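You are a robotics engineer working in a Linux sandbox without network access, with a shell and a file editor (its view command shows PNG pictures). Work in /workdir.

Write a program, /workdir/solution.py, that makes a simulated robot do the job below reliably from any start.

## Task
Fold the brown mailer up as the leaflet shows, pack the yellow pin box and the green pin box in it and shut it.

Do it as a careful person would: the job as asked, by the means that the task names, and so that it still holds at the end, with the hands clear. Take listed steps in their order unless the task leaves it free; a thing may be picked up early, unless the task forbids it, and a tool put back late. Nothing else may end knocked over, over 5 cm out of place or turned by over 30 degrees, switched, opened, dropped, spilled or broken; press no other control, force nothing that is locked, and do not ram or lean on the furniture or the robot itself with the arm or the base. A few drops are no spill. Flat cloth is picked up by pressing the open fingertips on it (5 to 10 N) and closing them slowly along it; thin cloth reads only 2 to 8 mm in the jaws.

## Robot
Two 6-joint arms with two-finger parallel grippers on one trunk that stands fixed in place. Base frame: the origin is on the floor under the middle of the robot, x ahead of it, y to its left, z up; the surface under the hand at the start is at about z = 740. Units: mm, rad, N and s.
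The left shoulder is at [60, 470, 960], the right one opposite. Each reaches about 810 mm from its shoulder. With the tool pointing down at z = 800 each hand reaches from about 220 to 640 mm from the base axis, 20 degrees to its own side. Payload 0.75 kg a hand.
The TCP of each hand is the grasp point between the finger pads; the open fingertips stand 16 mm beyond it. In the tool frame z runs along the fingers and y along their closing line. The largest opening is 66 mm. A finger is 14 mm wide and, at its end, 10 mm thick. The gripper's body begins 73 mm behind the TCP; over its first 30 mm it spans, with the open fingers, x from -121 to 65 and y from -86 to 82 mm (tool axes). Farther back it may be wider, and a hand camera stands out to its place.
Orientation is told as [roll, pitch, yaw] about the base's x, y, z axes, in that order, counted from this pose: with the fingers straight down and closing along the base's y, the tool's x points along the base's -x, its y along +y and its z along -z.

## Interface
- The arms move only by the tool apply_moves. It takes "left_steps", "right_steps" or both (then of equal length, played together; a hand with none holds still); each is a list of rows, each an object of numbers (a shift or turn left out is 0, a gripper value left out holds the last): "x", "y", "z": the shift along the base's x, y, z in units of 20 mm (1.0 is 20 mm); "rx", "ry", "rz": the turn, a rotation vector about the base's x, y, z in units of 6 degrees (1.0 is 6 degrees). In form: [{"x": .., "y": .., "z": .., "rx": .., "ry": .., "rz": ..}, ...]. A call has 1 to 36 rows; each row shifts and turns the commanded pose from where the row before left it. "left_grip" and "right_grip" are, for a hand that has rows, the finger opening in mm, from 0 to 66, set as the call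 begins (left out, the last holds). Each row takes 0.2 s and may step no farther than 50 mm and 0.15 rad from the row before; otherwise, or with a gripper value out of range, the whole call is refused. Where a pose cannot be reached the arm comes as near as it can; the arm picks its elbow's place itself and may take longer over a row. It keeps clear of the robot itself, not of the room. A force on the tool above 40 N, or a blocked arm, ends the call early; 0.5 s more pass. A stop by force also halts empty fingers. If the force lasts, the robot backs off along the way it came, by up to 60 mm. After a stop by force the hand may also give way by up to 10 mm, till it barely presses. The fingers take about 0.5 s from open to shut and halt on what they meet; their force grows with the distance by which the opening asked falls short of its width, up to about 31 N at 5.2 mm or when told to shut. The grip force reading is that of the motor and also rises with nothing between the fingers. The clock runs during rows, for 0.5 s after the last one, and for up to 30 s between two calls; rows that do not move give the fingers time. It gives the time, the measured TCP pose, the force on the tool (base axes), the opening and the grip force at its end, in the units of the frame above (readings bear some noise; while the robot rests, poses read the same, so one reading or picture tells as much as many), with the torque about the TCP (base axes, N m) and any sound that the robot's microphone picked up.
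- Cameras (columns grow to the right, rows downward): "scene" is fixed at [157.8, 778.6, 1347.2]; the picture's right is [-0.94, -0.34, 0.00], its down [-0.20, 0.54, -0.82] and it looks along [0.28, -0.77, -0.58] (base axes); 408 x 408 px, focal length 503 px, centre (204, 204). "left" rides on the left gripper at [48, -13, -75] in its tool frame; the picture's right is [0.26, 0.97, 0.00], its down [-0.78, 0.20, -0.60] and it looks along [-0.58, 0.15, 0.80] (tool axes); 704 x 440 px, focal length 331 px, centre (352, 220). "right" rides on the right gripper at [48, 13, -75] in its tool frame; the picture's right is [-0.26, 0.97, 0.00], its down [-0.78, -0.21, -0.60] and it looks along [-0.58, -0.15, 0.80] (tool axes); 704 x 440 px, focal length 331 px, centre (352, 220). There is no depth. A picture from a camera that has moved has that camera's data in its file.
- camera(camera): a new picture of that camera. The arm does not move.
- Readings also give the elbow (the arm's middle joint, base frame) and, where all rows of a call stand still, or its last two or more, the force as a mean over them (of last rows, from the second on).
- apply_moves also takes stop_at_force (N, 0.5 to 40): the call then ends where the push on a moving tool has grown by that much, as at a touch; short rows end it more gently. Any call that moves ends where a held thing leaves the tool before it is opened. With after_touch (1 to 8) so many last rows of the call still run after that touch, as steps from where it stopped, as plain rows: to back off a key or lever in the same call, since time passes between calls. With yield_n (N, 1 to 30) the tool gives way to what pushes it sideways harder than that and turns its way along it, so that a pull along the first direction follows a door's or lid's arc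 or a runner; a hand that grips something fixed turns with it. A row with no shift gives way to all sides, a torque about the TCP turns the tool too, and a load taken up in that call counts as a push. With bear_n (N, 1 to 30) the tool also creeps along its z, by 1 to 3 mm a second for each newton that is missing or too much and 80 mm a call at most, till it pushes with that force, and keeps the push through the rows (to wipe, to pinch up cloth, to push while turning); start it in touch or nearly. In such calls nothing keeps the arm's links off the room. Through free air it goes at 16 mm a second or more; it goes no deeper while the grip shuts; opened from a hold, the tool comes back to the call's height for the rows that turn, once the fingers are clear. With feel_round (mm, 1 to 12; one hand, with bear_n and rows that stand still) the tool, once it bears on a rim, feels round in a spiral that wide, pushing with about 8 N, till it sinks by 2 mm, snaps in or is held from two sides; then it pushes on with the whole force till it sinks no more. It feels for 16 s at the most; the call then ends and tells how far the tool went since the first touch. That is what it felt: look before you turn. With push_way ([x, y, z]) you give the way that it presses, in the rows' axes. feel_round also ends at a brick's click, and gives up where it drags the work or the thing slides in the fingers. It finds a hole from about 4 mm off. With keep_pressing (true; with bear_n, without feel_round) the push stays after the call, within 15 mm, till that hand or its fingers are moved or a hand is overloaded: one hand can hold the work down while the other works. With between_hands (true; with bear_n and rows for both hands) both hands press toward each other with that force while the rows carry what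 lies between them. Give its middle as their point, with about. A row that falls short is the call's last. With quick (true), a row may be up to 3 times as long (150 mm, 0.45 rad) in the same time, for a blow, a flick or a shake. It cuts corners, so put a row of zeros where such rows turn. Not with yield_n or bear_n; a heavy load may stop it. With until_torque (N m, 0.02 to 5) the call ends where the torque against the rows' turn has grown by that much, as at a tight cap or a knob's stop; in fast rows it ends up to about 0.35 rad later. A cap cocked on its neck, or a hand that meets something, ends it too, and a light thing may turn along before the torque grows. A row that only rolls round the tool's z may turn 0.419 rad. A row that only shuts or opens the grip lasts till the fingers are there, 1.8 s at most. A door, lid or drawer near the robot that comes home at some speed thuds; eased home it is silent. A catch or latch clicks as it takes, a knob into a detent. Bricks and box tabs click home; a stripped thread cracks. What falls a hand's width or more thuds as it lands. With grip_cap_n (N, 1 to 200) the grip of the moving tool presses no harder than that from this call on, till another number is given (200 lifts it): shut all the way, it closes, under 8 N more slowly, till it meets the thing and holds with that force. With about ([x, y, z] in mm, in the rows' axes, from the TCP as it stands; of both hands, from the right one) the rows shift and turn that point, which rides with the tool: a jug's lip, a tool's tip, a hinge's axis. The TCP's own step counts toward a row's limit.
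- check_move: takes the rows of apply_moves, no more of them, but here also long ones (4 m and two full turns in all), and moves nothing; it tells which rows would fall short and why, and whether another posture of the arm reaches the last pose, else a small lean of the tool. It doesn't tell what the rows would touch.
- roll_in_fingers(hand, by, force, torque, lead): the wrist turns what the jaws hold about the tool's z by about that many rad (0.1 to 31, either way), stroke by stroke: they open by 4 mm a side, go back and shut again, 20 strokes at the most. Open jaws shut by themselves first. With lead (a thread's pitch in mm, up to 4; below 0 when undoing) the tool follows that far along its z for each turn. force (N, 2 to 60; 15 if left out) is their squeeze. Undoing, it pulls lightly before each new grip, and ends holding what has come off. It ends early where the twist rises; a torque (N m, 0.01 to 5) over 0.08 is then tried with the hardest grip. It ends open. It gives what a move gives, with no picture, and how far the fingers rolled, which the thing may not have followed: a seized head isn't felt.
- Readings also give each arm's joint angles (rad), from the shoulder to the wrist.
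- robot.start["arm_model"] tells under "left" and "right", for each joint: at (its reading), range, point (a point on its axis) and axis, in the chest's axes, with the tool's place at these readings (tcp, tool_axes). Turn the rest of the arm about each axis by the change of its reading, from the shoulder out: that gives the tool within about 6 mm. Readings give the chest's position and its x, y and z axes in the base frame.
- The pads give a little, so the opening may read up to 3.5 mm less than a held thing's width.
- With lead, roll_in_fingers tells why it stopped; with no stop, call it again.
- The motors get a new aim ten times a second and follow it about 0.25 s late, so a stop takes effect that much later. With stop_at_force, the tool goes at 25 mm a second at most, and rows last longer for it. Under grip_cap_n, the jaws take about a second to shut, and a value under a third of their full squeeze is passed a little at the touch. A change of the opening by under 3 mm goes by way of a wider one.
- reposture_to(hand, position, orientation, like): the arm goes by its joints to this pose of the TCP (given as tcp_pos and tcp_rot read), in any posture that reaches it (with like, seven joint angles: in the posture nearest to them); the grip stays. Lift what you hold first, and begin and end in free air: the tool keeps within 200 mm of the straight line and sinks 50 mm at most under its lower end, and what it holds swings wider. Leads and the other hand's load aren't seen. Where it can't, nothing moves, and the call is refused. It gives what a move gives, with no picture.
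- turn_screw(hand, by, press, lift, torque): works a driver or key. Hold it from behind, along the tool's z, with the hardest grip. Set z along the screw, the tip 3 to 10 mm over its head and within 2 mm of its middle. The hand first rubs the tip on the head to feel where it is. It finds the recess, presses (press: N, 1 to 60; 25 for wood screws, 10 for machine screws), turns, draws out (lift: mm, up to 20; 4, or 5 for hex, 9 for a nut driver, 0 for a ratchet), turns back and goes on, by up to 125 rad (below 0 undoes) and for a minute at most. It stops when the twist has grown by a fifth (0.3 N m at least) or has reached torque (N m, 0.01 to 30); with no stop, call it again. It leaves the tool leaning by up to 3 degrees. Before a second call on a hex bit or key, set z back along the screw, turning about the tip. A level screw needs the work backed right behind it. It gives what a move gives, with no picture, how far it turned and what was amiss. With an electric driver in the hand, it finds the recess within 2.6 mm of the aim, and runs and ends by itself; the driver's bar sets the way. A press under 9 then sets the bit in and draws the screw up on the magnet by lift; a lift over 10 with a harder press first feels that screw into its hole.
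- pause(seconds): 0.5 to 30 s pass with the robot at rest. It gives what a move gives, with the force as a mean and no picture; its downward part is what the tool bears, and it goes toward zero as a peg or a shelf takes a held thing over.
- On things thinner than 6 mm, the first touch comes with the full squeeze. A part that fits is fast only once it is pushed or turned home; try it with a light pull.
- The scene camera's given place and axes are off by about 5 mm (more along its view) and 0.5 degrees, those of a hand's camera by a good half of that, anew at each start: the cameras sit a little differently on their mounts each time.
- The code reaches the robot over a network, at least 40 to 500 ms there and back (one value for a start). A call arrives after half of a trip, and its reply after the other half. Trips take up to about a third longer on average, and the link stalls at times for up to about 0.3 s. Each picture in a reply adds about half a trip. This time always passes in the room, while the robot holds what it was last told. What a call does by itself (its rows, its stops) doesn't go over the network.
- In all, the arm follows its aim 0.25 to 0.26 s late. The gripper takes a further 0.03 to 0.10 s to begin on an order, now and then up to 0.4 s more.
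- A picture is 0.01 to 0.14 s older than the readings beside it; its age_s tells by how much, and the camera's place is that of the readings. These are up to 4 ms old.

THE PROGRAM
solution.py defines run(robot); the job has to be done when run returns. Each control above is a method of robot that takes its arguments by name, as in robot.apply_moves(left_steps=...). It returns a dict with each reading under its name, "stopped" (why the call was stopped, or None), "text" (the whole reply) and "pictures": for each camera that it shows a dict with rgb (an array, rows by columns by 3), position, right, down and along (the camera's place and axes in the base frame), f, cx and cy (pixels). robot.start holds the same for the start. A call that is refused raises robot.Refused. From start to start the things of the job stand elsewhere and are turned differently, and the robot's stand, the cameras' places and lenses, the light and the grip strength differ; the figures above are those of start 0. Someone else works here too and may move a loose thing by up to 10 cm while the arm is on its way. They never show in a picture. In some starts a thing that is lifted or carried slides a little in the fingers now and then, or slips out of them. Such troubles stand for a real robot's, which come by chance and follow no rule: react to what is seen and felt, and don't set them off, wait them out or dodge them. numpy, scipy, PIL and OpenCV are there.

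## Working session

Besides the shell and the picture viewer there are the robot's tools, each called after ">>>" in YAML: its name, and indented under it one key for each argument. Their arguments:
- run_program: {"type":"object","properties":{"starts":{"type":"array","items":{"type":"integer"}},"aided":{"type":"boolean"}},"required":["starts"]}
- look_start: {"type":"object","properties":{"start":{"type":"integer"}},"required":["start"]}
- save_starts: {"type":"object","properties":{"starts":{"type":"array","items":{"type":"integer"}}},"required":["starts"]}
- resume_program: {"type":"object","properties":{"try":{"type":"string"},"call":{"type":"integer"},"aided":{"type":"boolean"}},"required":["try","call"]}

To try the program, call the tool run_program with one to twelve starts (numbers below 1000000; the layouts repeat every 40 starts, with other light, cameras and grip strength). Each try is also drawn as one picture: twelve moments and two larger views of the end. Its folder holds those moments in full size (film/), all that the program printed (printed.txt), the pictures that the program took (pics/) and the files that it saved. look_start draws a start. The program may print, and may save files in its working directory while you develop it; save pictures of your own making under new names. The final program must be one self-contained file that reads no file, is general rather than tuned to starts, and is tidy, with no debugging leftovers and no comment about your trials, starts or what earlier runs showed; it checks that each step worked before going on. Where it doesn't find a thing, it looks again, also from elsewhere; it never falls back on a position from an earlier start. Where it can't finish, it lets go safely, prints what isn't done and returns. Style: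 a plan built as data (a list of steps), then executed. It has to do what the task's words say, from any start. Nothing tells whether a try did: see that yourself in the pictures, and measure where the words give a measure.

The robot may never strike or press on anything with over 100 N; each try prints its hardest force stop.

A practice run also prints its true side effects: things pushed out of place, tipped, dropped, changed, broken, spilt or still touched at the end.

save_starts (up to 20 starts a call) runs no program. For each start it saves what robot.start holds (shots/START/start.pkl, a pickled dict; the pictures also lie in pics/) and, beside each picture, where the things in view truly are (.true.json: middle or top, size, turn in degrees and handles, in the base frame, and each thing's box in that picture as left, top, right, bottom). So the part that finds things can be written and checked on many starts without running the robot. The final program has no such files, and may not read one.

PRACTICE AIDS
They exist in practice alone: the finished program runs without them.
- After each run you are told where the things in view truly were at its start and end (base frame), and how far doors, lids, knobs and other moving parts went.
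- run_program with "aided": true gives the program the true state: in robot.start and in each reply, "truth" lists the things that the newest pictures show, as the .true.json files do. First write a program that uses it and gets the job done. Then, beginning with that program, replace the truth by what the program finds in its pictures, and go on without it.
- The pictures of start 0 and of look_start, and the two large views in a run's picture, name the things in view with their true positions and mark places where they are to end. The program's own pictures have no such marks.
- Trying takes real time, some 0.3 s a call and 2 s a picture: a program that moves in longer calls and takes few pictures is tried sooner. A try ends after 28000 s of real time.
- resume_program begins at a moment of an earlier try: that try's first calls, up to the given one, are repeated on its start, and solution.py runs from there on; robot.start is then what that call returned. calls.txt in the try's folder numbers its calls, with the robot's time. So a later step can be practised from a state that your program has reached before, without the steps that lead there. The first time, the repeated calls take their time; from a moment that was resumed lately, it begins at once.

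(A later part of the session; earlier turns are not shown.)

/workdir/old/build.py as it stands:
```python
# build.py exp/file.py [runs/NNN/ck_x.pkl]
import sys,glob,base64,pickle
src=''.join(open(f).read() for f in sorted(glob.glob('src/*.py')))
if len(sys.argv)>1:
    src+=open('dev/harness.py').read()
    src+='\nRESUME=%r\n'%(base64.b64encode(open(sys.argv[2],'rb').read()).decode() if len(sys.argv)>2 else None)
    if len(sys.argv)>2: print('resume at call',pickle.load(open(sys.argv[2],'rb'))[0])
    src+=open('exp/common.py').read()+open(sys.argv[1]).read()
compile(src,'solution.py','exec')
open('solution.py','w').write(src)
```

```bash
cd /workdir && cat src/d_mailer.py src/e_sight.py src/h_pins.py
```

```text
# ------------------------------------------------------------------ the mailer as a jointed model

def crease_table():
    """Each panel's parent, and a point on its crease and the crease's direction in the flat blank."""
    table = {"front wall": ("base", (-51.5, 0), (0, 1)), "back wall": ("base", (51.5, 0), (0, -1)),
             "lid": ("back wall", (106.3, 0), (0, -1)), "tuck flap": ("lid", (206.1, 0), (0, -1))}
    for hand, side in SIDE.items():
        for name, parent, y in (("front ear", "front wall", 89.8), ("back ear", "back wall", 89.8),
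                                ("lid wing", "lid", 82.0), ("outer wall", "base", 93.2),
                                ("wall top", hand + " outer wall", 148.2), ("inner wall", hand + " wall top", 155.2)):
            table[hand + " " + name] = (parent, (0, side * y), (side, 0))
    return table


CREASES = crease_table()


@lru_cache(maxsize=4096)
def hinge(name, angle):
    _, point, axis = CREASES[name]
    rot, point = turn(np.radians(angle) * vec(*axis, 0)), vec(*point, CARD / 2)
    return frame(rot, point - rot @ point)


def panel_pose(name, angles):
    """Takes points of the flat blank to where this panel has them, in the mailer's frame."""
    if name == "base":
        return np.eye(4)
    return panel_pose(CREASES[name][0], angles) @ hinge(name, angles.get(name, 0.0))


def lineage(name):
    """The creases between a panel and the base."""
    return [] if name == "base" else [name] + lineage(CREASES[name][0])


def panel_table():
    """Each panel's corners in the flat blank."""
    def symmetric(half):
        return half + [(x, -y) for x, y in half[::-1]]

    table = {"base": symmetric([(-51.5, 93.2), (51.5, 93.2)]),
             "front wall": symmetric([(-106.3, 89.8), (-51.5, 89.8)]),
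             "back wall": symmetric([(51.5, 89.8), (106.3, 89.8)]),
             "lid": symmetric([(106.3, 82), (206.1, 82)]),
             "tuck flap": symmetric([(206.1, 77.5), (236, 77.5), (244.8, 75), (251.6, 69), (255.8, 60.4)])}
    ear = [(53, 89.8), (53, 134), (56, 137.2), (88.3, 137.2), (103, 112), (104.3, 89.8)]
    sided = {"back ear": ear, "front ear": [(-x, y) for x, y in ear[::-1]],
             "lid wing": [(110, 82), (116.8, 100.7), (129, 112.9), (151.7, 128.1), (184.2, 128.1), (200.1, 82)],
             "outer wall": [(-51.5, 93.2), (-51.5, 148.2), (51.5, 148.2), (51.5, 93.2)],
             "wall top": [(-48.9, 148.2), (-48.6, 155.2), (48.6, 155.2), (48.9, 148.2)],
             "inner wall": [(-48.6, 155.2), (-45.8, 208.1), (45.8, 208.1), (48.6, 155.2)]}
    for name, corners in sided.items():
        table["left " + name] = corners
        table["right " + name] = [(x, -y) for x, y in corners[::-1]]
    return {name: np.array(corners, float) for name, corners in table.items()}


def slab(corners, height):
    return np.array([(x, y, z) for z in (0, height) for x, y in corners], float)


def rim_samples(corners):
    """Points along a panel's edges on both faces, each with its edge's direction and a direction out of the card."""
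    samples = []
    for a, b in zip(corners, np.roll(corners, -1, 0)):
        length, along = np.linalg.norm(b - a), unit(b - a)
        out = vec(along[1], -along[0]) * np.sign((a - corners.mean(0)) @ (along[1], -along[0]))
        samples += [[(*(a + along * s), z), (*along, 0), (*out, np.sign(z - 1))]
                    for s in np.arange(2.5, length - 2, 4) for z in (0, CARD)]
    return np.array(samples)


PANELS = panel_table()
SLABS = {name: slab(corners, CARD) for name, corners in PANELS.items()}
RIMS = {name: rim_samples(corners) for name, corners in PANELS.items()}


# ------------------------------------------------------------------ fitting models to pictures

Fit = namedtuple("Fit", "box angles agreement")     # agreement: the share of the outline that lies on edges


def slid(pose, x, y, degrees):
    """A pose shifted over the table and turned on the spot."""
    return moved(pose, vec(x, y, 0, 0, 0, np.radians(degrees)))


def climb(score, pose, steps, lever):
    """Shift and turn a pose for as long as its score rises; lever is the radius at which a turn counts as a step."""
    best = score(pose)
    for step in steps:
        moves = np.vstack([np.eye(3), -np.eye(3)]) * step * vec(1, 1, np.degrees(1 / lever))
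        for _ in range(12):
            tries = [slid(pose, *move) for move in moves]
            scores = [score(candidate) for candidate in tries]
            if max(scores) <= best:
                break
            best, pose = max(scores), tries[np.argmax(scores)]
    return pose


class Canvas:
    """A picture's evidence for a colour, at a reduced size, to hold outlines against."""

    def __init__(self, view, colour, shrink):
        self.view, self.shrink, self.to_camera = view, shrink, inverse(view.pose)
        self.blocked = view.own_fingers()
        self.shown = view.shows(colour)
        self.evidence = cv2.resize(self.shown * (1 - self.blocked), None, fx=1 / shrink, fy=1 / shrink,
                                   interpolation=cv2.INTER_AREA)

    def cover(self, solids, holes=()):
        """Mask of the pixels that these convex solids cover, each given by its corners in the base frame."""
        mask = np.zeros(self.evidence.shape, np.uint8)
        for value, group in ((1, solids), (0, holes)):
            for corners in group:
                pixels = (self.view.project(apply(self.to_camera, corners)) + 0.5) / self.shrink - 0.5
                hull = cv2.convexHull(np.clip(pixels * 16, -80000, 80000).astype(np.int32))
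                cv2.fillConvexPoly(mask, hull, value, shift=4)
        return mask

    def score(self, solids, holes=()):
        return float((self.evidence * self.cover(solids, holes)).sum())


def mailer_solids(box, angles):
    return [apply(box @ panel_pose(name, angles), corners) for name, corners in SLABS.items()]


def search_mailer(views, box, angles, unsure):
    """The pose, and the angles within their ranges, at which the model covers most card."""
    canvases = [Canvas(view, "card", 3) for view in views]

    def score(pose, folds):
        solids = mailer_solids(pose, folds)
        return sum(canvas.score(solids) for canvas in canvases)

    likely = dict(angles)
    for steps in ((24, 12, 6), (6, 3), (3, 1.5)):
        box = climb(lambda pose: score(pose, angles), box, steps, 130)
        for name, (least, most) in unsure.items():
            angles = max(({**angles, name: angle} for angle in np.linspace(least, most, int(most - least) // 4 + 2)),
                         key=lambda folds: score(box, folds) - 0.25 * abs(folds[name] - likely[name]))
    return box, angles


def outline_of(canvas, box, angles):
    """The rim samples that lie on the mailer's outline in a picture: their panels, and their numbers there."""
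    cover = canvas.cover(mailer_solids(box, angles))
    chosen = {}
    for name, rim in RIMS.items():
        pose = canvas.to_camera @ box @ panel_pose(name, angles)
        points, along, out = apply(pose, rim[:, 0]), rim[:, 1] @ pose[:3, :3].T, rim[:, 2] @ pose[:3, :3].T
        pixels, normal = edge_normals(canvas.view, points, along, out)
        free = [sample(cover, pixels + normal * beyond, 1, 0) == 0 for beyond in (1.6, 4)]
        chosen[name] = rim[free[0] & free[1]]
    return chosen


def refine_mailer(views, box, angles, unsure):
    """Draw the model's outline onto the card's edges."""
    names = list(CREASES)
    spread = np.r_[30, 30, 0.3, np.radians([np.clip(np.ptp(unsure.get(name, (0, 12))) / 4, 1, 12) for name in names]),
                   np.tile([1.5, 1.5, 1.5, 0.005, 0.005, 0.005], len(views))]
    canvases = [Canvas(view, "card", 1) for view in views]
    cameras = [view.pose for view in views]
    start, x = (box, angles), np.zeros(len(spread))
    for reach in (12, 8, 6, 4, 3):
        lhs, rhs, agreeing, total = np.diag(spread ** -2), -x / spread ** 2, 0, 0
        for k, canvas in enumerate(canvases):
            part = slice(3 + len(names) + 6 * k, 9 + len(names) + 6 * k)
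            canvas.to_camera = inverse(nudged(cameras[k], x[part]))
            chosen = outline_of(canvas, box, angles)
            poses = {name: canvas.to_camera @ box @ panel_pose(name, angles) for name in PANELS}
            owner = np.concatenate([[name] * len(rim) for name, rim in chosen.items()])
            points = np.vstack([apply(poses[name], rim[:, 0]) for name, rim in chosen.items()])
            _, along, out = np.vstack([rim @ poses[name][:3, :3].T for name, rim in chosen.items()]).swapaxes(0, 1)
            seen, found, targets, normal = find_edges(canvas.view, canvas.shown, points, along, out, reach,
                                                      canvas.blocked, 0.1)
            owner, points = owner[found], points[found]
            error, by_camera = edge_terms(canvas.view, points, targets[found], normal[found])
            pull = -by_camera[:, :3]
            jac = np.zeros((len(points), len(x)))
            jac[:, part], jac[:, :2] = by_camera, pull @ canvas.to_camera[:3, :2]
            jac[:, 2] = np.cross(points - poses["base"][:3, 3], pull) @ poses["base"][:3, 2]
            for j, (name, (_, point, axis)) in enumerate(CREASES.items()):
                carried = np.isin(owner, [panel for panel in PANELS if name in lineage(panel)])
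                moment = np.cross(points - apply(poses[name], (*point, CARD / 2)), pull)
                jac[:, 3 + j] = carried * (moment @ (poses[name][:3, :2] @ axis))
            weight = 0.15 / (1 + (error / (reach / 3)) ** 2)
            lhs, rhs = lhs + jac.T @ (jac * weight[:, None]), rhs + jac.T @ (weight * error)
            agreeing, total = agreeing + (abs(error) < 2).sum(), total + seen.sum()
        x += np.linalg.solve(lhs, rhs)
        box = slid(start[0], x[0], x[1], np.degrees(x[2]))
        angles = {name: start[1][name] + np.degrees(change) for name, change in zip(names, x[3:])}
    return Fit(box, angles, agreeing / max(total, 100))


def fit_mailer(views, box, angles, unsure):
    return refine_mailer(views, *search_mailer(views, box, angles, unsure), unsure)


# ------------------------------------------------------------------ finding things on the table

def table_grid(height, step):
    x, y = np.mgrid[60:760:step, -700:700:step]
    return np.dstack([x, y, np.full(x.shape, height)]).astype(float)


def tints_at(view, points):
    """The tints that a picture has at these points, without those that the dark robot hides."""
    seen = np.stack([view.read_off(image, points) for image in (*cv2.split(view.tint), view.light)], -1)
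    return seen[seen[..., 2] > 65][:, :2]


def guess_cast(view):
    """The card's tint in a camera, from that of the table, which is the coldest thing in front of the robot."""
    tints = tints_at(view, table_grid(TABLE, 10)[18:54, 25:115])
    if len(tints) < 50:
        tints = view.tint.reshape(-1, 2)
    return np.median(tints[tints[:, 0] <= np.percentile(tints[:, 0], 35)], 0) + (0.5, 0.04)


def learn_casts(views, box):
    """Note the card's tint in each camera, from pictures of the flat blank."""
    points = apply(box, [(x, y, CARD) for x in range(-90, 230, 5) for y in range(-65, 66, 5)])
    for view in views:
        tints = np.vstack([tints_at(other, points) for other in views if other.name == view.name])
        if len(tints) > 200:
            view.casts[view.name] = np.median(tints, 0)


def spot_blank(views):
    """The flat blank's pose, by laying its outline over the pictures as seen from above; None if it fits nowhere."""
    step, half = 5, 60
    grid = table_grid(TABLE + CARD, step)
    evidence = np.zeros(grid.shape[:2], np.float32)
    for view in views:
        if view.name not in view.casts:
            view.casts[view.name] = guess_cast(view)
        evidence += view.read_off(view.shows("card") * (view.light > 55) * (1 - view.own_fingers()), grid)
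    best, pose = 0.3, None
    for angle in range(-180, 180, 4):
        inside = np.zeros((2 * half + 1,) * 2, np.uint8)
        cv2.fillPoly(inside, [np.round((OUTLINE @ rot_z(angle)[:2, :2].T)[:, ::-1] / step + half).astype(np.int32)], 1)
        template = 2.0 * inside - cv2.dilate(inside, np.ones((11, 11), np.uint8))
        scores = cv2.filter2D(np.clip(evidence, -1, 1), -1, template / abs(template).sum(),
                              borderType=cv2.BORDER_CONSTANT)
        if scores.max() > best:
            best, pose = scores.max(), frame(rot_z(angle), grid.reshape(-1, 3)[scores.argmax()] - CARD * UP)
    return pose


PIN_COLOURS = ("yellow", "green")
PIN_CORNERS = slab([(-37.5, -24), (37.5, -24), (37.5, 24), (-37.5, 24)], 16)
PIN_LABEL = PIN_CORNERS[4:] * vec(0.9, 0.83, 1)


def spot_pin(views, name, floor):
    """A pin box's pose, from the picture that shows most of its coloured rim; None if none shows enough."""
    best, found = 120, None
    for view in views:
        canvas, camera = Canvas(view, name, 1), view.pose

        def score(pose):
            return canvas.score([apply(pose, PIN_CORNERS)], [apply(pose, PIN_LABEL)])

        blobs = cv2.dilate((canvas.evidence > 0).astype(np.uint8), np.ones((9, 9), np.uint8))
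        _, _, stats, middles = cv2.connectedComponentsWithStats(blobs)
        for k in 1 + np.argsort(-stats[1:, cv2.CC_STAT_AREA])[:3]:
            ray = camera[:3, :3] @ vec(*(middles[k] - view.centre) / view.focal, 1)
            depth = (floor + 12 - camera[2, 3]) / min(ray[2], -0.01)
            x, y, _ = camera[:3, 3] + depth * ray
            if not (120 < x < 700 and abs(y) < 700 and stats[k, cv2.CC_STAT_AREA] > 150):
                continue
            starts = [frame(rot_z(angle), (x, y, floor)) for angle in range(0, 180, 30)]
            pose = max((climb(score, start, (12, 6, 3), 30) for start in starts), key=score)
            pose = climb(score, pose, (1.5, 0.7), 30)
            area = score(pose) * (depth / view.focal) ** 2
            if area > best:
                best, found = area, pose
    return found


def spot_edge(views, box):
    """The table's edge, if it runs through the space in front of the robot: a frame with x pointing onto the table."""
    points = table_grid(TABLE, 10)[19:50, 42:98].reshape(-1, 3)
    outline = apply(box, np.c_[OUTLINE, np.zeros(len(OUTLINE))])[:, :2].astype(np.float32)
    points = points[[cv2.pointPolygonTest(outline, tuple(point[:2]), True) < -15 for point in points]]
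    floor = np.zeros(len(points))
    for view in views:      # the floor is warmer in tint than the table
        warm = np.clip((view.tint[..., 0] - view.casts[view.name][0] + 0.38) / 0.1, -1, 1)
        floor += view.read_off(warm * (view.light > 55) * (1 - view.own_fingers()), points)
    best, edge = 100, None
    for angle in range(-70, 71, 2):
        order = np.argsort(points @ rot_z(angle)[:, 0])
        cut_off = np.cumsum(np.clip(floor, -1, 1)[order])
        if cut_off.max() > best:
            best, edge = cut_off.max(), frame(rot_z(angle), points[order[cut_off.argmax()]])
    return edge


# ------------------------------------------------------------------ the pin boxes

def work_area(job):
    """Corners of the convex patches of table over which the blank slides or the hands come low."""
    near, far = work_spot(job, NEAR), work_spot(job, FAR)
    places = [moved(start, gap(start, end) * share) for start, end in ((job.box, near), (near, shifted(far, x=15)))
              for share in np.linspace(0, 1, 12)]
    patches = [apply(place, np.c_[corners, np.zeros(len(corners))])[:, :2]
               for place in places for corners in PANELS.values()]
    return patches + [far[:2, 3] + [(-36, -280), (117, -280), (117, 280), (-36, 280)]]


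def clearance(patches, pin):
    """How far a pin box with this pose keeps from the patches."""
    rim = apply(pin, [(x, y, 0) for x in np.linspace(-37.5, 37.5, 5) for y in (-24, 0, 24)])[:, :2]
    return min(-cv2.pointPolygonTest(patch.astype(np.float32), tuple(map(float, point)), True)
               for patch in patches for point in rim)


def grasp(pin, spin, lean, roll, above):
    """Fingers across a pin box, turned to the heading spin and leaning along it."""
    return frame(rot_z(spin) @ rot_x(roll), pin[:3, 3] + above * UP) @ tool((0, 0, 0), lean, 180)


def choose_grasp(job, hand, pin, leans, spare=0.1):
    """The spin, lean and roll with which this hand reaches the pin box, or None."""
    side = SIDE[hand]
    spins = [-side * ((-side * heading(pin) - 10) % 180 + 10 + extra) for extra in (0, -180, 180)]
    for lean, roll in leans:
        for spin in spins:
            way = approach(job, hand, pin, spin, lean, roll) + [grasp(pin, spin, lean, roll, 5)]
            if -100 < -side * spin < 215 and job.hands.reaches(hand, way, spare):
                return spin, lean, roll
    return None


def approach(job, hand, pin, spin, lean, roll):
    """The way from where the hand is to above a pin box, with its turn taken in two halves."""
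    over = grasp(pin, spin, lean, roll, 75)
    now = job.arms[hand].pose
    middle = (now[:3, 3] + over[:3, 3]) / 2 * vec(1, 1, 0) + max(now[2, 3], over[2, 3] + 50) * UP
    spun = (SIDE[hand] * heading(now @ frame(DOWN)) + 240) % 360 - 240
    return [tool(middle, 0, 0, (spin + SIDE[hand] * spun) / 2), over]


def pick(job, name, hand, leans):
    """Take a pin box up. Returns how it is held."""
    for _ in range(4):
        pin = job.pins[name]
        held = choose_grasp(job, hand, pin, leans) or choose_grasp(job, hand, pin, leans, 0)
        if held is None:
            raise Trouble("the %s pin box is out of reach" % name)
        job.hands.move({hand: approach(job, hand, pin, *held)}, step=40, grips={hand: 66})
        see_pin(job, name, hand)
        off = gap(pin, job.pins[name])
        if np.linalg.norm(off[:2]) < 30 and abs(off[5]) < 0.3:
            break
    pin, held = job.pins[name], (held[0] + np.degrees(off[5]), *held[1:])
    job.hands.move({hand: grasp(pin, *held, 26)}, step=15, settle=1.5)
    job.hands.move({hand: grasp(pin, *held, 5)}, step=8)
    job.hands.ease(hand)
    job.lost.add(name)
    job.pinch(hand, 43, 50, name + " pin box")
    return held


def carry(job, name, hand, way, **options):
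    job.hands.move({hand: way}, **options)
    if job.arms[hand].opening < 40:
        raise Trouble("the %s pin box has slipped out" % name)


PACKING = [(16, 0)]     # the fingers' lean along a pin box and their roll across it
ANY_LEAN = [*PACKING, (0, 0), (-16, 0), (30, 0), (-30, 0), *product((0, 25, -25), (12, -12))]


def hand_for(job, name):
    return "left" if job.pins[name][1, 3] > work_spot(job, MIDDLE)[1, 3] else "right"


def out_of_the_way(job, name):
    pin = job.pins[name]
    return clearance(work_area(job), pin) > 10 and choose_grasp(job, hand_for(job, name), pin, PACKING) is not None


def park(job, name):
    """Set a pin box down beside the work area, where it is easy to take up again."""
    hand = hand_for(job, name)
    side = SIDE[hand]
    taken = work_area(job) + [apply(pin, PIN_CORNERS[:4])[:, :2] for other, pin in job.pins.items() if other != name]
    spots = [frame(pos=(x, side * y, job.box[2, 3])) for x in (312, 590) for y in range(120, 540, 10)]
    spot = next((spot for spot in spots if job.on_table(spot[:3, 3], 55) and clearance(taken, spot) > 20), None)
    if spot is None:
        raise Trouble("there is no room for the %s pin box" % name)
    spin, lean, roll = pick(job, name, hand, ANY_LEAN)
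    pin = job.pins[name]
    middle = frame(pos=(pin[:3, 3] + spot[:3, 3]) / 2)
    carry(job, name, hand, [grasp(pin, spin, lean, roll, 28), grasp(middle, spin / 2, lean, roll, 28),
                            grasp(spot, 0, lean, roll, 28)], step=20)
    carry(job, name, hand, grasp(spot, 0, lean, roll, 6), step=6)
    job.hands.ease(hand)
    job.hands.grip({hand: 66})
    job.pins[name] = spot
    job.hands.move({hand: grasp(spot, 0, lean, roll, 75)}, step=25)
    see_pin(job, name, hand)


def is_packed(job, name):
    x, y, _ = (inverse(job.box) @ job.pins[name])[:3, 3]
    return abs(x) < 35 and abs(y) < 70


def pack(job, name):
    """Lay a pin box in its half of the mailer."""
    hand = hand_for(job, name)
    side = SIDE[hand]
    spin, lean, roll = pick(job, name, hand, PACKING)
    pin, final = job.pins[name], heading(job.box) - 180 * side
    inside = [(inverse(job.box) @ job.pins[other])[1, 3] for other in job.pins if is_packed(job, other)]
    half = -32 * np.sign(side * inside[0]) if inside else 32
    floor = 16 if inside and abs(inside[0]) < 17 else 0      # on top of the other, if that lies in the middle

    def pose(x, y, z, turned=final):
        return grasp(job.box @ frame(pos=(x, side * y, 0)), turned, lean, roll, z)

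    x, y, _ = (inverse(job.box) @ pin)[:3, 3]
    x, y = min(x, 60), max(side * y, 290 + 0.5 * np.clip(x + 40, 0, 100))      # where it can turn clear of the lid
    carry(job, name, hand, [grasp(pin, spin, lean, roll, 48), pose(x, y, 48, spin),
                            pose(x, y, 48, (spin + final) / 2), pose(-20, 260, 48), pose(-25, 160, 48)], step=30)
    carry(job, name, hand, [pose(-20, 145, 78), pose(-8, half, 78)], step=25)
    carry(job, name, hand, pose(4, half, floor + 28), step=12, settle=1.5)
    job.hands.move({hand: pose(4, half, floor + 8.5)}, step=5)
    job.hands.ease(hand)
    job.hands.grip({hand: 56})
    job.pins[name] = frame(rot_z(final), pose(4, half, floor + CARD)[:3, 3])
    job.hands.move({hand: pose(-6, half, 88)}, step=15)
    see_pin(job, name, hand)
    job.move({hand: from_side(hand, -30, 150, 130, 15, -135)}, step=35)


def see_pin(job, name, hand):
    """Measure a pin box with the hand that stands over it."""
    job.lost.add(name)
    pin = spot_pin([job.hands.look(hand)], name, job.pins[name][2, 3])
    if pin is None:
        raise Trouble("the %s pin box is not where it should be" % name)
    job.lost.remove(name)
    job.pins[name] = slid(pin, 0, 0, 180 * round((heading(job.pins[name]) - heading(pin)) / 180))


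def find_pins(job, *pictures):
    """Look for the lost pin boxes, in the pictures at hand and then from other places."""
    rounds = chain(pictures, job.look_around())
    while job.lost:
        views = next(rounds, None)
        if views is None:
            raise Trouble("the %s pin box is nowhere to be seen" % min(job.lost))
        for name in sorted(job.lost):
            job.pins[name] = spot_pin(views, name, job.box[2, 3])
        job.lost = {name for name in job.lost if job.pins[name] is None}
```

```bash
cd /workdir && cat dev/build.py; ls dev; cat dev/br.sh dev/lg.sh; ls runs | tail -20; cat /tmp/ed.py
```

```text
# build.py [MODE [STOP [runs/NNN/ck_x.pkl]]]   MODE: truth | see ; no args: the plain program
import sys,glob,base64,pickle
src=''.join(open(f).read() for f in sorted(glob.glob('src/*.py')))
if len(sys.argv)>1:
    ck=sys.argv[3] if len(sys.argv)>3 else None
    src+='\nMODE=%r;STOP=%d\n'%(sys.argv[1],int(sys.argv[2]) if len(sys.argv)>2 else 99)
    src+=open('dev/harness.py').read()
    src+='\nRESUME=%r\n'%(base64.b64encode(open(ck,'rb').read()).decode() if ck else None)
    if ck: print('resume at call',pickle.load(open(ck,'rb'))[0])
compile(src,'solution.py','exec')
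open('solution.py','w').write(src)
V.pkl
base.py
br.sh
build.py
cal1.pkl
cal1.py
cal2.py
cal3.py
cal4.py
dry.py
evalm.py
feas.pkl
feas.py
fing.py
fing2.py
fing3.py
flap.py
fr.py
fr2.py
geo.py
grip_view.py
harness.py
kin.py
last.sh
layout.py
layout2.py
lg.sh
m.png
m0.png
m12.png
m24.png
m36.png
mont.py
mont2.py
ortho.png
plot.py
pre.py
reach.py
rec.py
rect.py
s.png
s2.png
shape.py
sheet.py
shelf.py
stiff.py
t_cal.py
vis0.py
for d in runs/$1_start*; do echo "--- $d"; cut -c1-${2:-200} $d/brief.txt | sed 's/lfe=\(89\|9[0-3]\) //;s/?\?rfe=\(89\|9[0-3]\) //;s/lbe=\(89\|9[0-3]\) //;s/rbe=\(89\|9[0-3]\) //'; done
# lg.sh run from to [width]
awk -F'[# ]' -v a=$2 -v b=$3 '$2>=a && $2<=b' runs/$1/log.txt | sed -E 's/\??(lfe|rfe|lbe|rbe)=(8[89]|9[0-3]) //g;s/\??[lr]o=(89|90) //g;s/\??[lr]t=(79|80) //g;s/\??[lr]i=(99|100) //g' | cut -c1-${4:-170}
066_start10
066_start12
066_start13
066_start15
066_start16
066_start2
066_start48
066_start9
067_start14
067_start54
068_start17
068_start18
068_start19
068_start20
068_start21
068_start23
068_start25
068_start26
068_start27
068_start28
import re
def sub(path, pairs):
    s=open(path).read()
    for a,b in pairs:
        assert s.count(a)==1,(s.count(a),a)
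        s=s.replace(a,b)
    open(path,'w').write(s)
def roles(path, names):
    s=open(path).read()
    for n in names:
        i=s.index('def %s('%n);j=s.find('\n\n\n',i);j=len(s) if j<0 else j
        body=s[i:j].replace('"right"','job.lead').replace('"left"','job.aid')
        s=s[:i]+body+s[j:]
    open(path,'w').write(s)
```

```bash
cd /workdir && cat dev/harness.py; bash dev/br.sh 068 200 | sed -n 1,30p; ls runs/068_start18
```

```text
# ================================================================== development harness
import pickle, base64, sys, time, traceback, zlib
np.set_printoptions(precision=1, suppress=True, linewidth=200)
LOG = open("log.txt", "w"); BRIEF = open("brief.txt", "w")
def log(*a): print(*a, file=LOG, flush=True)
def brief(*a): print(*a, file=BRIEF, flush=True); log("==", *a)
def fmt(v, d=0): return "(" + ",".join("%.*f" % (d, x + 0.) for x in v).replace("-0,", "0,") + ")"
JOB = None
_init = View.__init__
def _keep(self, picture, *a): _init(self, picture, *a); self.rgb = np.asarray(picture["rgb"])
View.__init__ = _keep

class Spy:
    def __init__(self, robot, n=0):
        self.r, self.n, self.start, self.Refused = robot, n, robot.start, robot.Refused
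        self.truth = {t["name"]: t for t in robot.start.get("truth", [])}
        self.fresh = set(self.truth); self.last = robot.start
    def __getattr__(self, name):
        f = getattr(self.r, name)
        def call(**kw):
            self.n += 1
            r = f(**kw)
            self.last = {**self.last, **r}
            if r.get("heard"): (log if r["heard"] == "click" or "click" in str(r["heard"]) else brief)("#%d HEARD" % self.n, r["heard"])
            if name == "pause": log("#%d pause" % self.n, {k: v for k, v in r.items() if "force" in k and "grasp" not in k or not k.startswith(("left_", "right_", "chest", "pictures", "truth", "text"))})
            if r.get("stopped"): (log if "left the tool" in r["stopped"] else brief)("#%d STOP" % self.n, r["stopped"][:70])
            new = {t["name"]: t for t in r.get("truth", [])}
            self.truth.update(new); self.fresh = set(new)
            return r
        return call

SHORT = {"front wall": "F", "back wall": "B", "lid": "L", "tuck flap": "T", "left front ear": "lfe", "right front ear": "rfe",
         "left back ear": "lbe", "right back ear": "rbe", "left outer wall": "lo", "left wall top": "lt", "left inner wall": "li",
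         "right outer wall": "ro", "right wall top": "rt", "right inner wall": "ri", "left lid wing": "lw", "right lid wing": "rw"}
def true_angles(spy): return {k: spy.truth["brown mailer " + k]["now"] for k in SHORT if "brown mailer " + k in spy.truth}
def angle_text(a, spy=None):
    return " ".join("%s%s=%.0f" % ("?" if spy and "brown mailer " + k not in spy.fresh else "", SHORT[k], a[k]) for k in SHORT if abs(a.get(k, 0)) > 1.5)
def truth_text(spy):
    m = spy.truth.get("brown mailer")
    return angle_text(true_angles(spy), spy) + (" M=%s/%d/%s" % (fmt(m["centre"]), m["yaw"] + 90, m["tilt"]) if m else "")
def true_box(spy):
    T = spy.truth; m = T["brown mailer"]; yaws = [m["yaw"] + 90]
    for n, off in (("front wall", -90), ("back wall", 90), ("left outer wall", 0), ("right outer wall", 180)):
        if "brown mailer " + n in spy.fresh:
            a = T["brown mailer " + n]["axis"]; yaws.append(np.degrees(np.arctan2(a[1], a[0])) + off)
    return frame(rot_z(np.mean((np.array(yaws) + 90) % 180 - 90)), [m["centre"][0], m["centre"][1], 740])
def true_pin(spy, name):
    t = spy.truth[name + " pin box"]
    return frame(rot_z(t["yaw"]), (t["centre"][0], t["centre"][1], t["foot_top_z"][0]))

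def caller():
    f = [x for x in traceback.extract_stack() if x.filename.endswith("solution.py") and x.name not in ("move", "play", "_send", "_call", "call", "grip", "caller", "pinch", "carry", "logged_call", "bear")]
    return "%s:%d" % (f[-1].name, f[-1].lineno)
_call = Hands._call
def logged_call(self, **k):
    r = _call(self, **k)
    if JOB and JOB.box is not None:
        inv = inverse(JOB.box); s = ""
        for h, a in self.arms.items():
            if h + "_steps" in k: s += " %s%s e%s F%s w%.0f" % (h[0].upper(), fmt((inv @ a.pose)[:3, 3]), fmt(inv[:3, :3] @ (a.pose[:3, 3] - a.goal_pose[:3, 3])), fmt(inv[:3, :3] @ self.robot.last[h + "_force"]), a.opening)
        log("#%d %s%s | %s" % (self.robot.n, caller(), s, truth_text(self.robot)))
    return r
Hands._call = logged_call

def arm_state(job): return {h: dict(a.__dict__) for h, a in job.arms.items()}
def view_state(v):
    d = {k: x for k, x in v.__dict__.items() if k in ("focal", "centre", "given", "q", "opening", "on_tool")}
    d.update(sum=zlib.crc32(np.ascontiguousarray(v.rgb).tobytes()), hand=v.arm and v.arm.hand, name=v.name, casts=dict(v.casts))
    return d
RECORDS = []
def record(kind, views, **more):
    spy = JOB.hands.robot
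    RECORDS.append(pickle.dumps(dict(kind=kind, n=spy.n, views=[view_state(v) for v in views], arms=arm_state(JOB), truth=dict(spy.truth), fresh=set(spy.fresh), shift=JOB.shift, box=JOB.box, angles=dict(JOB.angles), **more)))
    pickle.dump(RECORDS, open("records.pkl", "wb"))

def checkpoint(k, job):
    spy = job.hands.robot
    state = {a: b for a, b in job.__dict__.items() if a not in ("hands", "arms")}; state["casts"] = job.hands.casts
    pickle.dump((spy.n, k, state, arm_state(job), spy.truth), open("ck_%02d.pkl" % k, "wb"))

def restore(robot):
    n, k, state, arms, truth = pickle.loads(base64.b64decode(RESUME))
    job = Job.__new__(Job); job.hands = Hands.__new__(Hands); job.hands.arms = job.arms = {}
    job.__dict__.update(state)
    for h, d in arms.items():
        a = job.arms[h] = Arm.__new__(Arm); a.__dict__.update(d); a.read(robot.start); a.servo_cov[:6, :6] += np.diag(a.aim_doubt) * 20
    job.hands.clicks = 0; job.hands.casts = job.casts; job.hands.robot = Spy(robot, n); job.hands.reply = robot.start
    truth.update(job.hands.robot.truth); job.hands.robot.truth = truth
    return k, job

real = {n: globals().get(n) for n in ("fit_mailer", "spot_pin", "survey", "get_clear", "bring")}
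def fit_mailer(views, box, angles, unsure):
    spy = JOB.hands.robot; record("mailer", views, unsure=dict(unsure), prior=(box, dict(angles)))
    if "truth" in MODE: return Fit(JOB.shift @ true_box(spy), {**angles, **true_angles(spy)}, 1)
    b, a, q = fit = real["fit_mailer"](views, box, angles, unsure)
    if spy.truth:
        e = gap(JOB.shift @ true_box(spy), b); ta = true_angles(spy)
        bad = " ".join("%s:%.0f/%.0f" % (SHORT[k], a[k], ta[k]) for k in ta if abs(a[k] - ta[k]) > (4 if k.endswith(("t wall", "k wall")) else 16) and "brown mailer " + k in spy.fresh)
        (brief if abs(e[:2]).max() > 6 or abs(e[5]) > .05 or bad or q < .8 else log)("#%d fit err %s %.1f q%.2f %s" % (spy.n, fmt(e[:2], 1), np.degrees(e[5]), q, bad))
    else: (brief if q < .8 else log)("#%d fit %s %.1f q%.2f %s" % (spy.n, fmt(b[:3, 3]), heading(b), q, angle_text(a)))
    return fit
def spot_pin(views, name, floor):
    spy = JOB.hands.robot; record("pin", views, name=name, floor=floor)
    p = real["spot_pin"](views, name, floor)
    if p is None: brief("#%d no %s pin" % (spy.n, name))
    elif name + " pin box" in spy.truth:
        t = JOB.shift @ true_pin(spy, name); e = (p - t)[:2, 3]; h = (heading(p) - heading(t) + 90) % 180 - 90
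        (brief if abs(e).max() > 15 or abs(h) > 8 else log)("#%d %s pin err %s %.0f" % (spy.n, name, fmt(e), h))
    else: log("#%d %s pin %s %.0f" % (spy.n, name, fmt(p[:3, 3]), heading(p)))
    return p
def survey(job):
    views = real["survey"](job); spy = job.hands.robot
    if spy.truth:
        B = true_box(spy); job.shift = frame(pos=(job.box - B)[:3, 3]); log("survey shift", fmt(gap(B, job.box)[:3], 1), "%.1f" % (heading(job.box) - heading(B)), *[fmt(np.degrees(a.offset), 1) for a in job.arms.values()])
    record("survey", views); e = spot_edge(views, job.box); e is None or brief("edge %.0f %.0f" % (heading(e), e[:3, 0] @ e[:3, 3]))
    return views
PLAN[3] = PLAN[3]._replace(action=survey)
TRIES = [0]
def counted(f):
    def g(*a): TRIES[0] += 1; return f(*a)
    return g
PLAN = [s._replace(action=counted(s.action)) for s in PLAN]
def get_clear(job):
    e = sys.exc_info()[1]
    if e: brief("#%d TROUBLE" % job.hands.robot.n, str(e)[:90], [("%s:%d" % (x.name, x.lineno)) for x in traceback.extract_tb(e.__traceback__) if x.name not in ("move", "play", "_send", "carry_out", "trace", "g")], truth_text(job.hands.robot))
    real["get_clear"](job)

def run(robot):
    global JOB
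    if RESUME: first, JOB = restore(robot)
    else: first, JOB = 0, Job(Spy(robot)); JOB.shift = np.eye(4)
    spy = JOB.hands.robot
    for k in range(first, min(len(PLAN), STOP)):
        checkpoint(k, JOB); n = spy.n; TRIES[0] = 0
        try: carry_out(JOB, PLAN[k])
        except Trouble as e:
            brief("FAILED", k, PLAN[k].title, e); print("FAILED", k, PLAN[k].title, e); break
        if spy.n > n: (brief if TRIES[0] > 1 or k in (17, 18) else log)("%d %s #%d t%.0f x%d" % (k, PLAN[k].title[-18:], spy.n, spy.last["time"], TRIES[0]), truth_text(spy) or angle_text(JOB.angles))
    else:
        if STOP < len(PLAN): checkpoint(STOP, JOB)
        print("DONE")
--- runs/068_start17
#280 TROUBLE the left hand has missed the yellow pin box ['pack:1648', 'pick:1594', 'pinch:977'] ?F=89 ?B=91 lo=90 lt=80 li=99 ro=90 rt=80 ?ri=99 lw=-6 rw=2 M=(353,-16,741)
12 the yellow pin box #308 t547 x2 ?F=89 ?B=91 lo=90 lt=80 li=99 ro=90 rt=80 ri=99 lw=-6 rw=2 M=(353,-12,741)/0/0
17 tuck the lid in #393 t696 x1 F=89 B=91 L=90 T=90 ???lo=90 lt=80 li=99 ro=90 rt=80 ri=99 lw=99 rw=100 M=(347,-13,741)/4/0
18 press the lid home #403 t711 x1 F=89 B=91 L=90 T=89 ???lo=90 lt=80 li=99 ro=90 rt=80 ri=99 lw=99 rw=100 M=(347,-13,741)/4/0
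--- runs/068_start18
#300 TROUBLE the right hand has missed the green pin box ['pack:1648', 'pick:1594', 'pinch:977'] ?F=90 ?B=91 lo=90 lt=79 li=100 ro=90 rt=79 ri=100 rw=4 M=(364,-18,741)/0/0
13  the green pin box #329 t632 x2 ?F=90 ?B=91 lo=90 lt=79 li=100 ro=90 rt=79 ri=100 rw=4 M=(364,-18,741)/0/0
17 tuck the lid in #400 t772 x1 F=84 ?B=91 L=91 T=88 ??lo=90 lt=80 li=99 ro=90 rt=79 ri=100 lw=100 rw=100 M=(353,-12,741)/0/0
18 press the lid home #410 t789 x1 F=84 ?B=91 L=91 T=88 ??lo=90 lt=80 li=99 ro=90 rt=79 ri=100 lw=100 rw=100 M=(354,-11,741)/0/0
--- runs/068_start19
#325 TROUBLE the green pin box has slipped out ['pack:1659', 'carry:1601'] F=90 ?B=84 ?lo=90 lt=79 li=100 ro=90 rt=80 ri=99 M=(361,-16,741)/-1/0
13  the green pin box #353 t609 x2 ?F=90 ?B=84 lo=90 lt=79 li=100 ro=90 rt=80 ri=99 M=(360,-19,741)/0/0
17 tuck the lid in #423 t732 x1 F=89 B=91 L=88 T=92 ???lo=90 lt=79 li=100 ro=90 rt=80 ri=99 lw=99 rw=99 M=(344,-15,741)/1/0
18 press the lid home #435 t748 x1 F=89 B=91 L=90 T=90 ???lo=90 lt=79 li=100 ro=90 rt=80 ri=99 lw=99 rw=99 M=(345,-14,741)/1/0
--- runs/068_start20
#100 fit err (0.1,-0.6) 0.3 q0.77 
#100 fit err (-0.1,-0.5) 0.3 q0.77 
#305 TROUBLE the right hand has missed the green pin box ['pack:1648', 'pick:1594', 'pinch:977'] F=90 B=88 ?lo=90 lt=80 li=99 ?ro=90 rt=79 ri=100 lw=-4 M=(361,-14,741)/-1/
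13  the green pin box #334 t665 x2 ?F=90 ?B=88 lo=90 lt=80 li=99 ro=90 rt=79 ri=100 lw=-4 M=(361,-17,741)/0/0
17 tuck the lid in #405 t812 x1 F=89 B=91 L=91 T=88 ???lo=90 lt=80 li=99 ro=90 rt=79 ri=100 lw=101 rw=100 M=(363,-20,741)/1/0
18 press the lid home #415 t829 x1 F=89 B=91 L=91 T=88 ???lo=90 lt=80 li=99 ro=90 rt=79 ri=100 lw=101 rw=100 M=(364,-21,741)/1/0
--- runs/068_start21
#285 TROUBLE the right hand has missed the green pin box ['pack:1648', 'pick:1594', 'pinch:977'] F=90 ?B=83 ?lo=90 lt=79 li=100 ro=90 rt=79 ?ri=100 lw=6 M=(357,-14,741)/-1
13  the green pin box #311 t548 x2 ?F=90 ?B=83 lo=90 lt=79 li=100 ro=90 rt=79 ri=100 lw=6 M=(357,-17,741)/-1/0
17 tuck the lid in #380 t676 x1 F=89 B=91 L=91 T=88 ???lo=90 lt=78 li=101 ro=90 rt=79 ri=100 lw=100 rw=100 M=(342,-13,741)/-1/0
18 press the lid home #391 t692 x1 F=89 B=91 L=91 T=88 ???lo=90 lt=78 li=101 ro=90 rt=79 ri=100 lw=100 rw=100 M=(342,-13,741)/-1/0
--- runs/068_start23
#141 fit err (-1.5,-0.9) 0.1 q0.80 
#141 fit err (-1.5,-0.9) 0.1 q0.79 
brief.txt
calls.txt
ck_00.pkl
ck_01.pkl
ck_02.pkl
ck_03.pkl
ck_04.pkl
ck_05.pkl
ck_06.pkl
ck_07.pkl
ck_08.pkl
ck_09.pkl
ck_10.pkl
ck_11.pkl
ck_12.pkl
ck_13.pkl
ck_14.pkl
ck_15.pkl
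ck_16.pkl
ck_17.pkl
ck_18.pkl
film
film.png
log.txt
pics
printed.txt
records.pkl
solution.py
```

```bash
cd /workdir && bash dev/lg.sh 068_start18 328 400 210
```

```text
#329 fit err (-1.4,-0.5) -0.0 q0.95 
#330 hold_front:1136 L(-52,59,65) e(-2,2,3) F(-7,9,6) w34 | F=90 B=91 rw=4 M=(364,-18,741)/0/0
#331 hold_front:1137 L(-53,48,39) e(-1,0,1) F(-6,9,7) w34 | F=90 B=91 rw=4 M=(364,-18,741)/0/0
#332 hold_front:1138 L(-52,48,39) e(-1,0,1) F(-6,10,5) w2 | F=90 B=91 rw=4 M=(364,-18,742)/0/0
#333 hold_front:1140 L(-53,48,38) e(-1,0,0) F(2,-3,6) w2 | F=90 B=91 rw=4 M=(364,-18,742)/0/0
#334 fit err (-0.5,1.3) -0.4 q0.92 
#335 bend_tuck:1439 R(59,-151,185) e(0,-1,1) F(3,0,5) w40 | F=90 B=91 rw=4 M=(364,-17,742)/0/0
#336 bend_tuck:1440 R(60,-60,183) e(1,-2,-1) F(-10,-7,6) w40 | F=90 B=91 rw=4 M=(364,-17,742)/0/0
#337 bend_tuck:1440 R(61,-59,183) e(1,-1,-1) F(-8,-4,4) w40 | F=90 B=91 rw=4 M=(364,-17,742)/0/0
#338 bend_tuck:1441 R(60,-58,183) e(1,0,-1) F(0,-1,2) w2 | F=90 B=91 L=-5 rw=4 M=(364,-17,741)/0/0
#339 bend_tuck:1444 R(32,-57,168) e(-1,1,-1) F(-3,-2,-4) w2 | F=90 B=90 L=-2 T=65 rw=-4 M=(364,-16,741)/0/0
#340 bend_tuck:1445 R(33,-57,170) e(0,1,1) F(0,0,-9) w30 | F=90 B=90 L=-2 T=57 rw=-4 M=(364,-16,741)/0/0
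#341 bend_tuck:1446 R(11,-210,171) e(1,0,1) F(0,-1,-8) w30 | F=90 B=90 L=-2 ?T=57 rw=-4 M=(364,-16,741)/0/0
#342 let_front_go:1146 L(-55,50,32) e(-3,4,-6) F(-1,2,3) w25 | F=90 B=90 L=-2 ?T=57 rw=-4 M=(364,-16,741)/0/0
#343 let_front_go:1147 L(-43,141,118) e(2,1,-2) F(8,-10,-6) w25 | F=90 ?B=90 L=-2 T=57 rw=-4 M=(363,-13,741)/-1/0
#344 observe:993 L(-22,214,138) e(-1,-1,-2) F(11,-7,-6) w66 R(-19,-214,142) e(-1,1,2) F(13,4,-4) w66 | ?F=90 ?B=90 ?L=-2 ?T=57 rw=-4 M=(363,-13,741)/-1/0
#346 fit err (-1.8,-0.6) 0.4 q0.94 
#347 hold_front:1136 R(-51,-60,63) e(-1,-3,1) F(-5,-8,6) w34 | F=90 B=90 L=-2 T=57 rw=-4 M=(363,-13,741)/-1/0
#348 hold_front:1137 R(-53,-49,37) e(-1,-1,-1) F(-6,-9,7) w34 | F=90 B=90 L=-2 ?T=57 rw=-4 M=(363,-13,741)/-1/0
#349 hold_front:1137 R(-53,-48,36) e(-1,0,-2) F(-8,-8,5) w34 | F=90 B=90 L=-2 ?T=57 rw=-4 M=(363,-13,741)/-1/0
#350 hold_front:1137 R(-51,-48,39) e(0,0,1) F(-1,0,-7) w34 | F=90 B=90 L=-2 ?T=57 rw=-4 M=(363,-13,741)/-1/0
#351 hold_front:1138 R(-51,-47,40) e(1,1,2) F(0,1,-1) w2 | F=90 B=90 L=-2 ?T=57 rw=-4 M=(361,-13,742)/0/0
#352 hold_front:1140 R(-51,-48,39) e(1,0,1) F(0,0,9) w2 | F=90 B=90 L=-2 ?T=57 rw=-4 M=(361,-13,741)/0/0
#353 fit err (0.3,-0.7) 0.7 q0.93 
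#354 bend_wing:1459 L(99,160,111) e(-1,0,0) F(-11,4,4) w44 | F=90 B=90 L=-2 ?T=57 rw=-4 M=(361,-13,741)/0/0
#355 bend_wing:1460 L(101,110,97) e(1,0,1) F(-12,8,5) w44 | F=90 B=90 L=-2 ?T=57 rw=-4 M=(361,-13,741)/0/0
#356 bend_wing:1462 L(54,62,105) e(1,0,-3) F(-11,11,5) w44 | F=90 ?B=90 L=-3 T=57 lw=131 ?rw=-4 M=(363,-15,742)/-1/0
#357 bend_wing:1463 L(55,62,106) e(2,0,-2) F(-7,11,7) w5 | F=90 ?B=90 L=4 T=57 lw=172 ?rw=-4 M=(363,-15,741)/-1/0
#358 pause {'stopped': None, 'time': 695.9, 'left_force': [-8.2, 9.1, 6.6], 'left_mean force': [-7.75, 10.54, 6.54], 'right_force': [0.0, -0.9, 9.4], 'right_mean force': [0.46, -1.2, 10.27]}
#359 bend_wing:1465 L(57,61,106) e(4,-1,-2) F(-8,6,5) w44 | F=90 ?B=90 T=57 lw=132 ?rw=-4 M=(363,-15,741)/-1/0
#360 bend_wing:1466 L(53,174,146) e(0,-1,0) F(12,-6,-6) w44 | F=90 B=86 ?T=57 lw=100 rw=-4 M=(363,-15,741)/-1/0
#361 let_front_go:1146 R(-54,-51,33) e(-2,-4,-5) F(3,2,5) w24 | F=90 B=86 ?T=57 lw=100 rw=-4 M=(363,-15,741)/-1/0
#362 let_front_go:1147 R(-45,-140,119) e(0,0,-1) F(9,8,-7) w24 | ?F=90 ?B=86 T=57 lw=100 rw=-4 M=(363,-16,741)/-1/0
#363 observe:993 L(-14,213,141) e(4,-2,1) F(11,-6,-4) w66 R(-23,-213,140) e(-1,1,-0) F(10,4,-5) w66 | ?F=90 ?B=86 ?T=57 lw=100 rw=-4 M=(363,-16,741)/-1/0
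#365 fit err (-1.9,-0.2) 0.2 q0.95 
#366 hold_front:1136 L(-50,59,63) e(0,1,1) F(-6,9,6) w34 | F=90 B=86 T=57 lw=100 rw=-4 M=(363,-16,741)/-1/0
#367 hold_front:1137 L(-52,46,38) e(-1,-2,-0) F(-6,10,5) w34 | F=90 B=86 ?T=57 lw=100 rw=-4 M=(363,-16,741)/-1/0
#368 hold_front:1137 L(-53,47,38) e(-1,-1,-0) F(6,-11,-10) w34 | F=90 B=86 ?T=57 lw=100 rw=-4 M=(363,-16,741)/-1/0
#369 hold_front:1138 L(-53,48,39) e(-1,0,1) F(9,-10,-4) w3 | F=90 B=86 ?T=57 lw=100 rw=-4 M=(362,-15,742)/-1/0
#370 hold_front:1140 L(-53,48,38) e(-1,0,0) F(-5,6,12) w3 | F=90 B=86 ?T=57 lw=100 rw=-4 M=(362,-14,741)/-1/0
#371 fit err (-0.3,0.4) -0.1 q0.91 
#372 bend_wing:1459 R(96,-160,113) e(-4,0,2) F(-11,-4,3) w44 | F=90 B=86 ?T=57 lw=100 rw=-4 M=(362,-14,741)/-1/0
#373 bend_wing:1460 R(98,-111,96) e(-2,-1,-0) F(-10,-8,6) w44 | F=90 B=86 ?T=57 lw=100 rw=-4 M=(362,-14,741)/-1/0
#374 bend_wing:1462 R(52,-62,106) e(-1,0,-2) F(-11,-8,5) w44 | F=90 ?B=86 L=-3 T=57 ?lw=100 rw=137 M=(363,-14,742)/-1/0
#375 bend_wing:1463 R(53,-62,106) e(0,0,-2) F(-10,-10,4) w5 | F=90 ?B=86 L=3 T=57 ?lw=100 rw=172 M=(363,-14,742)/-1/0
#376 pause {'stopped': None, 'time': 725.9, 'left_force': [-2.8, 5.2, 12.3], 'left_mean force': [-2.91, 4.33, 11.64], 'right_force': [-7.1, -8.0, 3.3], 'right_mean force': [-8.61, -8.54, 3.67]}
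#377 bend_wing:1465 R(53,-61,106) e(0,1,-2) F(-5,-6,2) w44 | F=90 ?B=86 T=57 ?lw=100 rw=137 M=(363,-13,741)/-1/0
#378 bend_wing:1466 R(55,-175,147) e(2,0,1) F(11,4,-7) w44 | F=90 B=88 ?T=57 lw=100 rw=100 M=(363,-14,741)/-1/0
#379 let_front_go:1146 L(-54,49,32) e(-2,3,-6) F(1,0,3) w24 | F=84 B=88 ?T=57 lw=101 rw=100 M=(363,-13,741)/-1/0
#380 let_front_go:1147 L(-45,140,118) e(0,0,-2) F(9,-10,-5) w24 | ?F=84 ?B=88 T=57 lw=100 rw=100 M=(362,-12,741)/-1/0
#381 observe:993 L(-25,214,139) e(-1,0,-1) F(10,-6,-5) w66 R(-16,-212,139) e(-1,3,-1) F(12,4,-4) w66 | ?F=84 ?B=88 ?T=57 lw=100 rw=100 M=(362,-12,741)/-1/0
#383 fit err (0.4,0.2) 0.1 q0.96 
#384 tuck_lid_in:1494 R(66,2,181) e(0,-2,0) F(3,3,5) w40 | ?F=84 B=88 T=57 lw=100 rw=100 M=(362,-12,741)/-1/0
#385 tuck_lid_in:1494 R(66,5,182) e(-1,1,1) F(-16,-18,-4) w40 | ?F=84 B=88 T=57 lw=100 rw=100 M=(362,-12,741)/-1/0
#386 tuck_lid_in:1499 R(-13,6,119) e(-3,2,3) F(-1,1,7) w40 | F=84 B=91 L=40 T=95 lw=100 rw=100 M=(362,-12,741)/-1/0
#387 tuck_lid_in:1502 L(76,16,40) e(0,1,0) F(-13,11,6) w0 | F=84 B=91 L=41 T=94 lw=100 rw=100 M=(362,-12,741)/-1/0
#388 tuck_lid_in:1503 L(62,14,41) e(2,-1,1) F(16,-9,-9) w0 | F=84 B=91 L=42 T=94 lw=100 rw=100 M=(362,-12,741)/-1/0
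#389 tuck_lid_in:1507 L(62,14,41) e(-1,-1,1) F(19,-11,-9) w0 R(-8,5,107) e(1,2,4) F(-12,-16,5) w41 | F=84 B=91 L=45 T=116 lw=100 rw=100 M=(363,-12,741)/0/0
#390 tuck_lid_in:1507 L(63,15,40) e(0,0,1) F(15,-10,-2) w0 R(-13,5,95) e(2,1,1) F(-6,-3,6) w41 | F=84 B=91 L=53 T=117 lw=100 rw=100 M=(364,-12,741)/1/0
#391 tuck_lid_in:1507 L(63,16,41) e(0,1,1) F(-10,8,6) w0 R(-15,6,90) e(3,2,8) F(5,16,1) w41 | F=84 B=91 L=56 T=117 lw=100 rw=100 M=(364,-11,741)/1/0
#392 tuck_lid_in:1507 L(61,15,40) e(-2,-1,1) F(-4,5,5) w0 R(-17,4,71) e(5,0,2) F(0,6,9) w46 | F=84 B=91 L=65 T=117 lw=100 rw=100 M=(362,-12,741)/1/0
#393 tuck_lid_in:1510 R(-27,5,74) e(5,1,12) F(-12,-17,15) w45 | F=84 B=91 L=71 T=107 lw=100 rw=100 M=(355,-11,741)/-1/0
#394 insist:1210 R(-32,5,58) e(0,1,-3) F(0,0,7) w40 | F=84 B=91 L=90 T=89 lw=100 rw=100 M=(354,-10,741)/0/0
#395 STOP stopped in row 1 (right hand): the held thing left the tool; the comma
#395 insist:1210 R(-32,5,57) e(0,0,0) F(-4,-7,1) w40 | F=84 B=91 L=91 T=88 lw=100 rw=100 M=(354,-11,741)/0/0
#396 insist:1210 R(-33,4,56) e(-1,0,-5) F(11,19,5) w40 | F=84 B=91 L=91 T=88 lw=100 rw=100 M=(354,-11,741)/0/0
#397 tuck_lid_in:1512 L(90,169,46) e(1,-1,7) F(13,-5,-10) w0 R(-29,7,117) e(-1,3,4) F(2,4,-6) w40 | F=84 B=91 L=91 T=88 lw=100 rw=100 M=(353,-12,741)/0/0
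#398 observe:993 L(-19,214,148) e(4,-1,8) F(12,-4,-3) w66 R(-17,-218,133) e(1,-3,-7) F(11,5,-5) w66 | ?F=84 ?B=91 ?L=91 ?T=88 lw=100 rw=100 M=(353,-12,741)/0/0
#400 fit err (1.5,-0.0) 0.2 q0.98 
```

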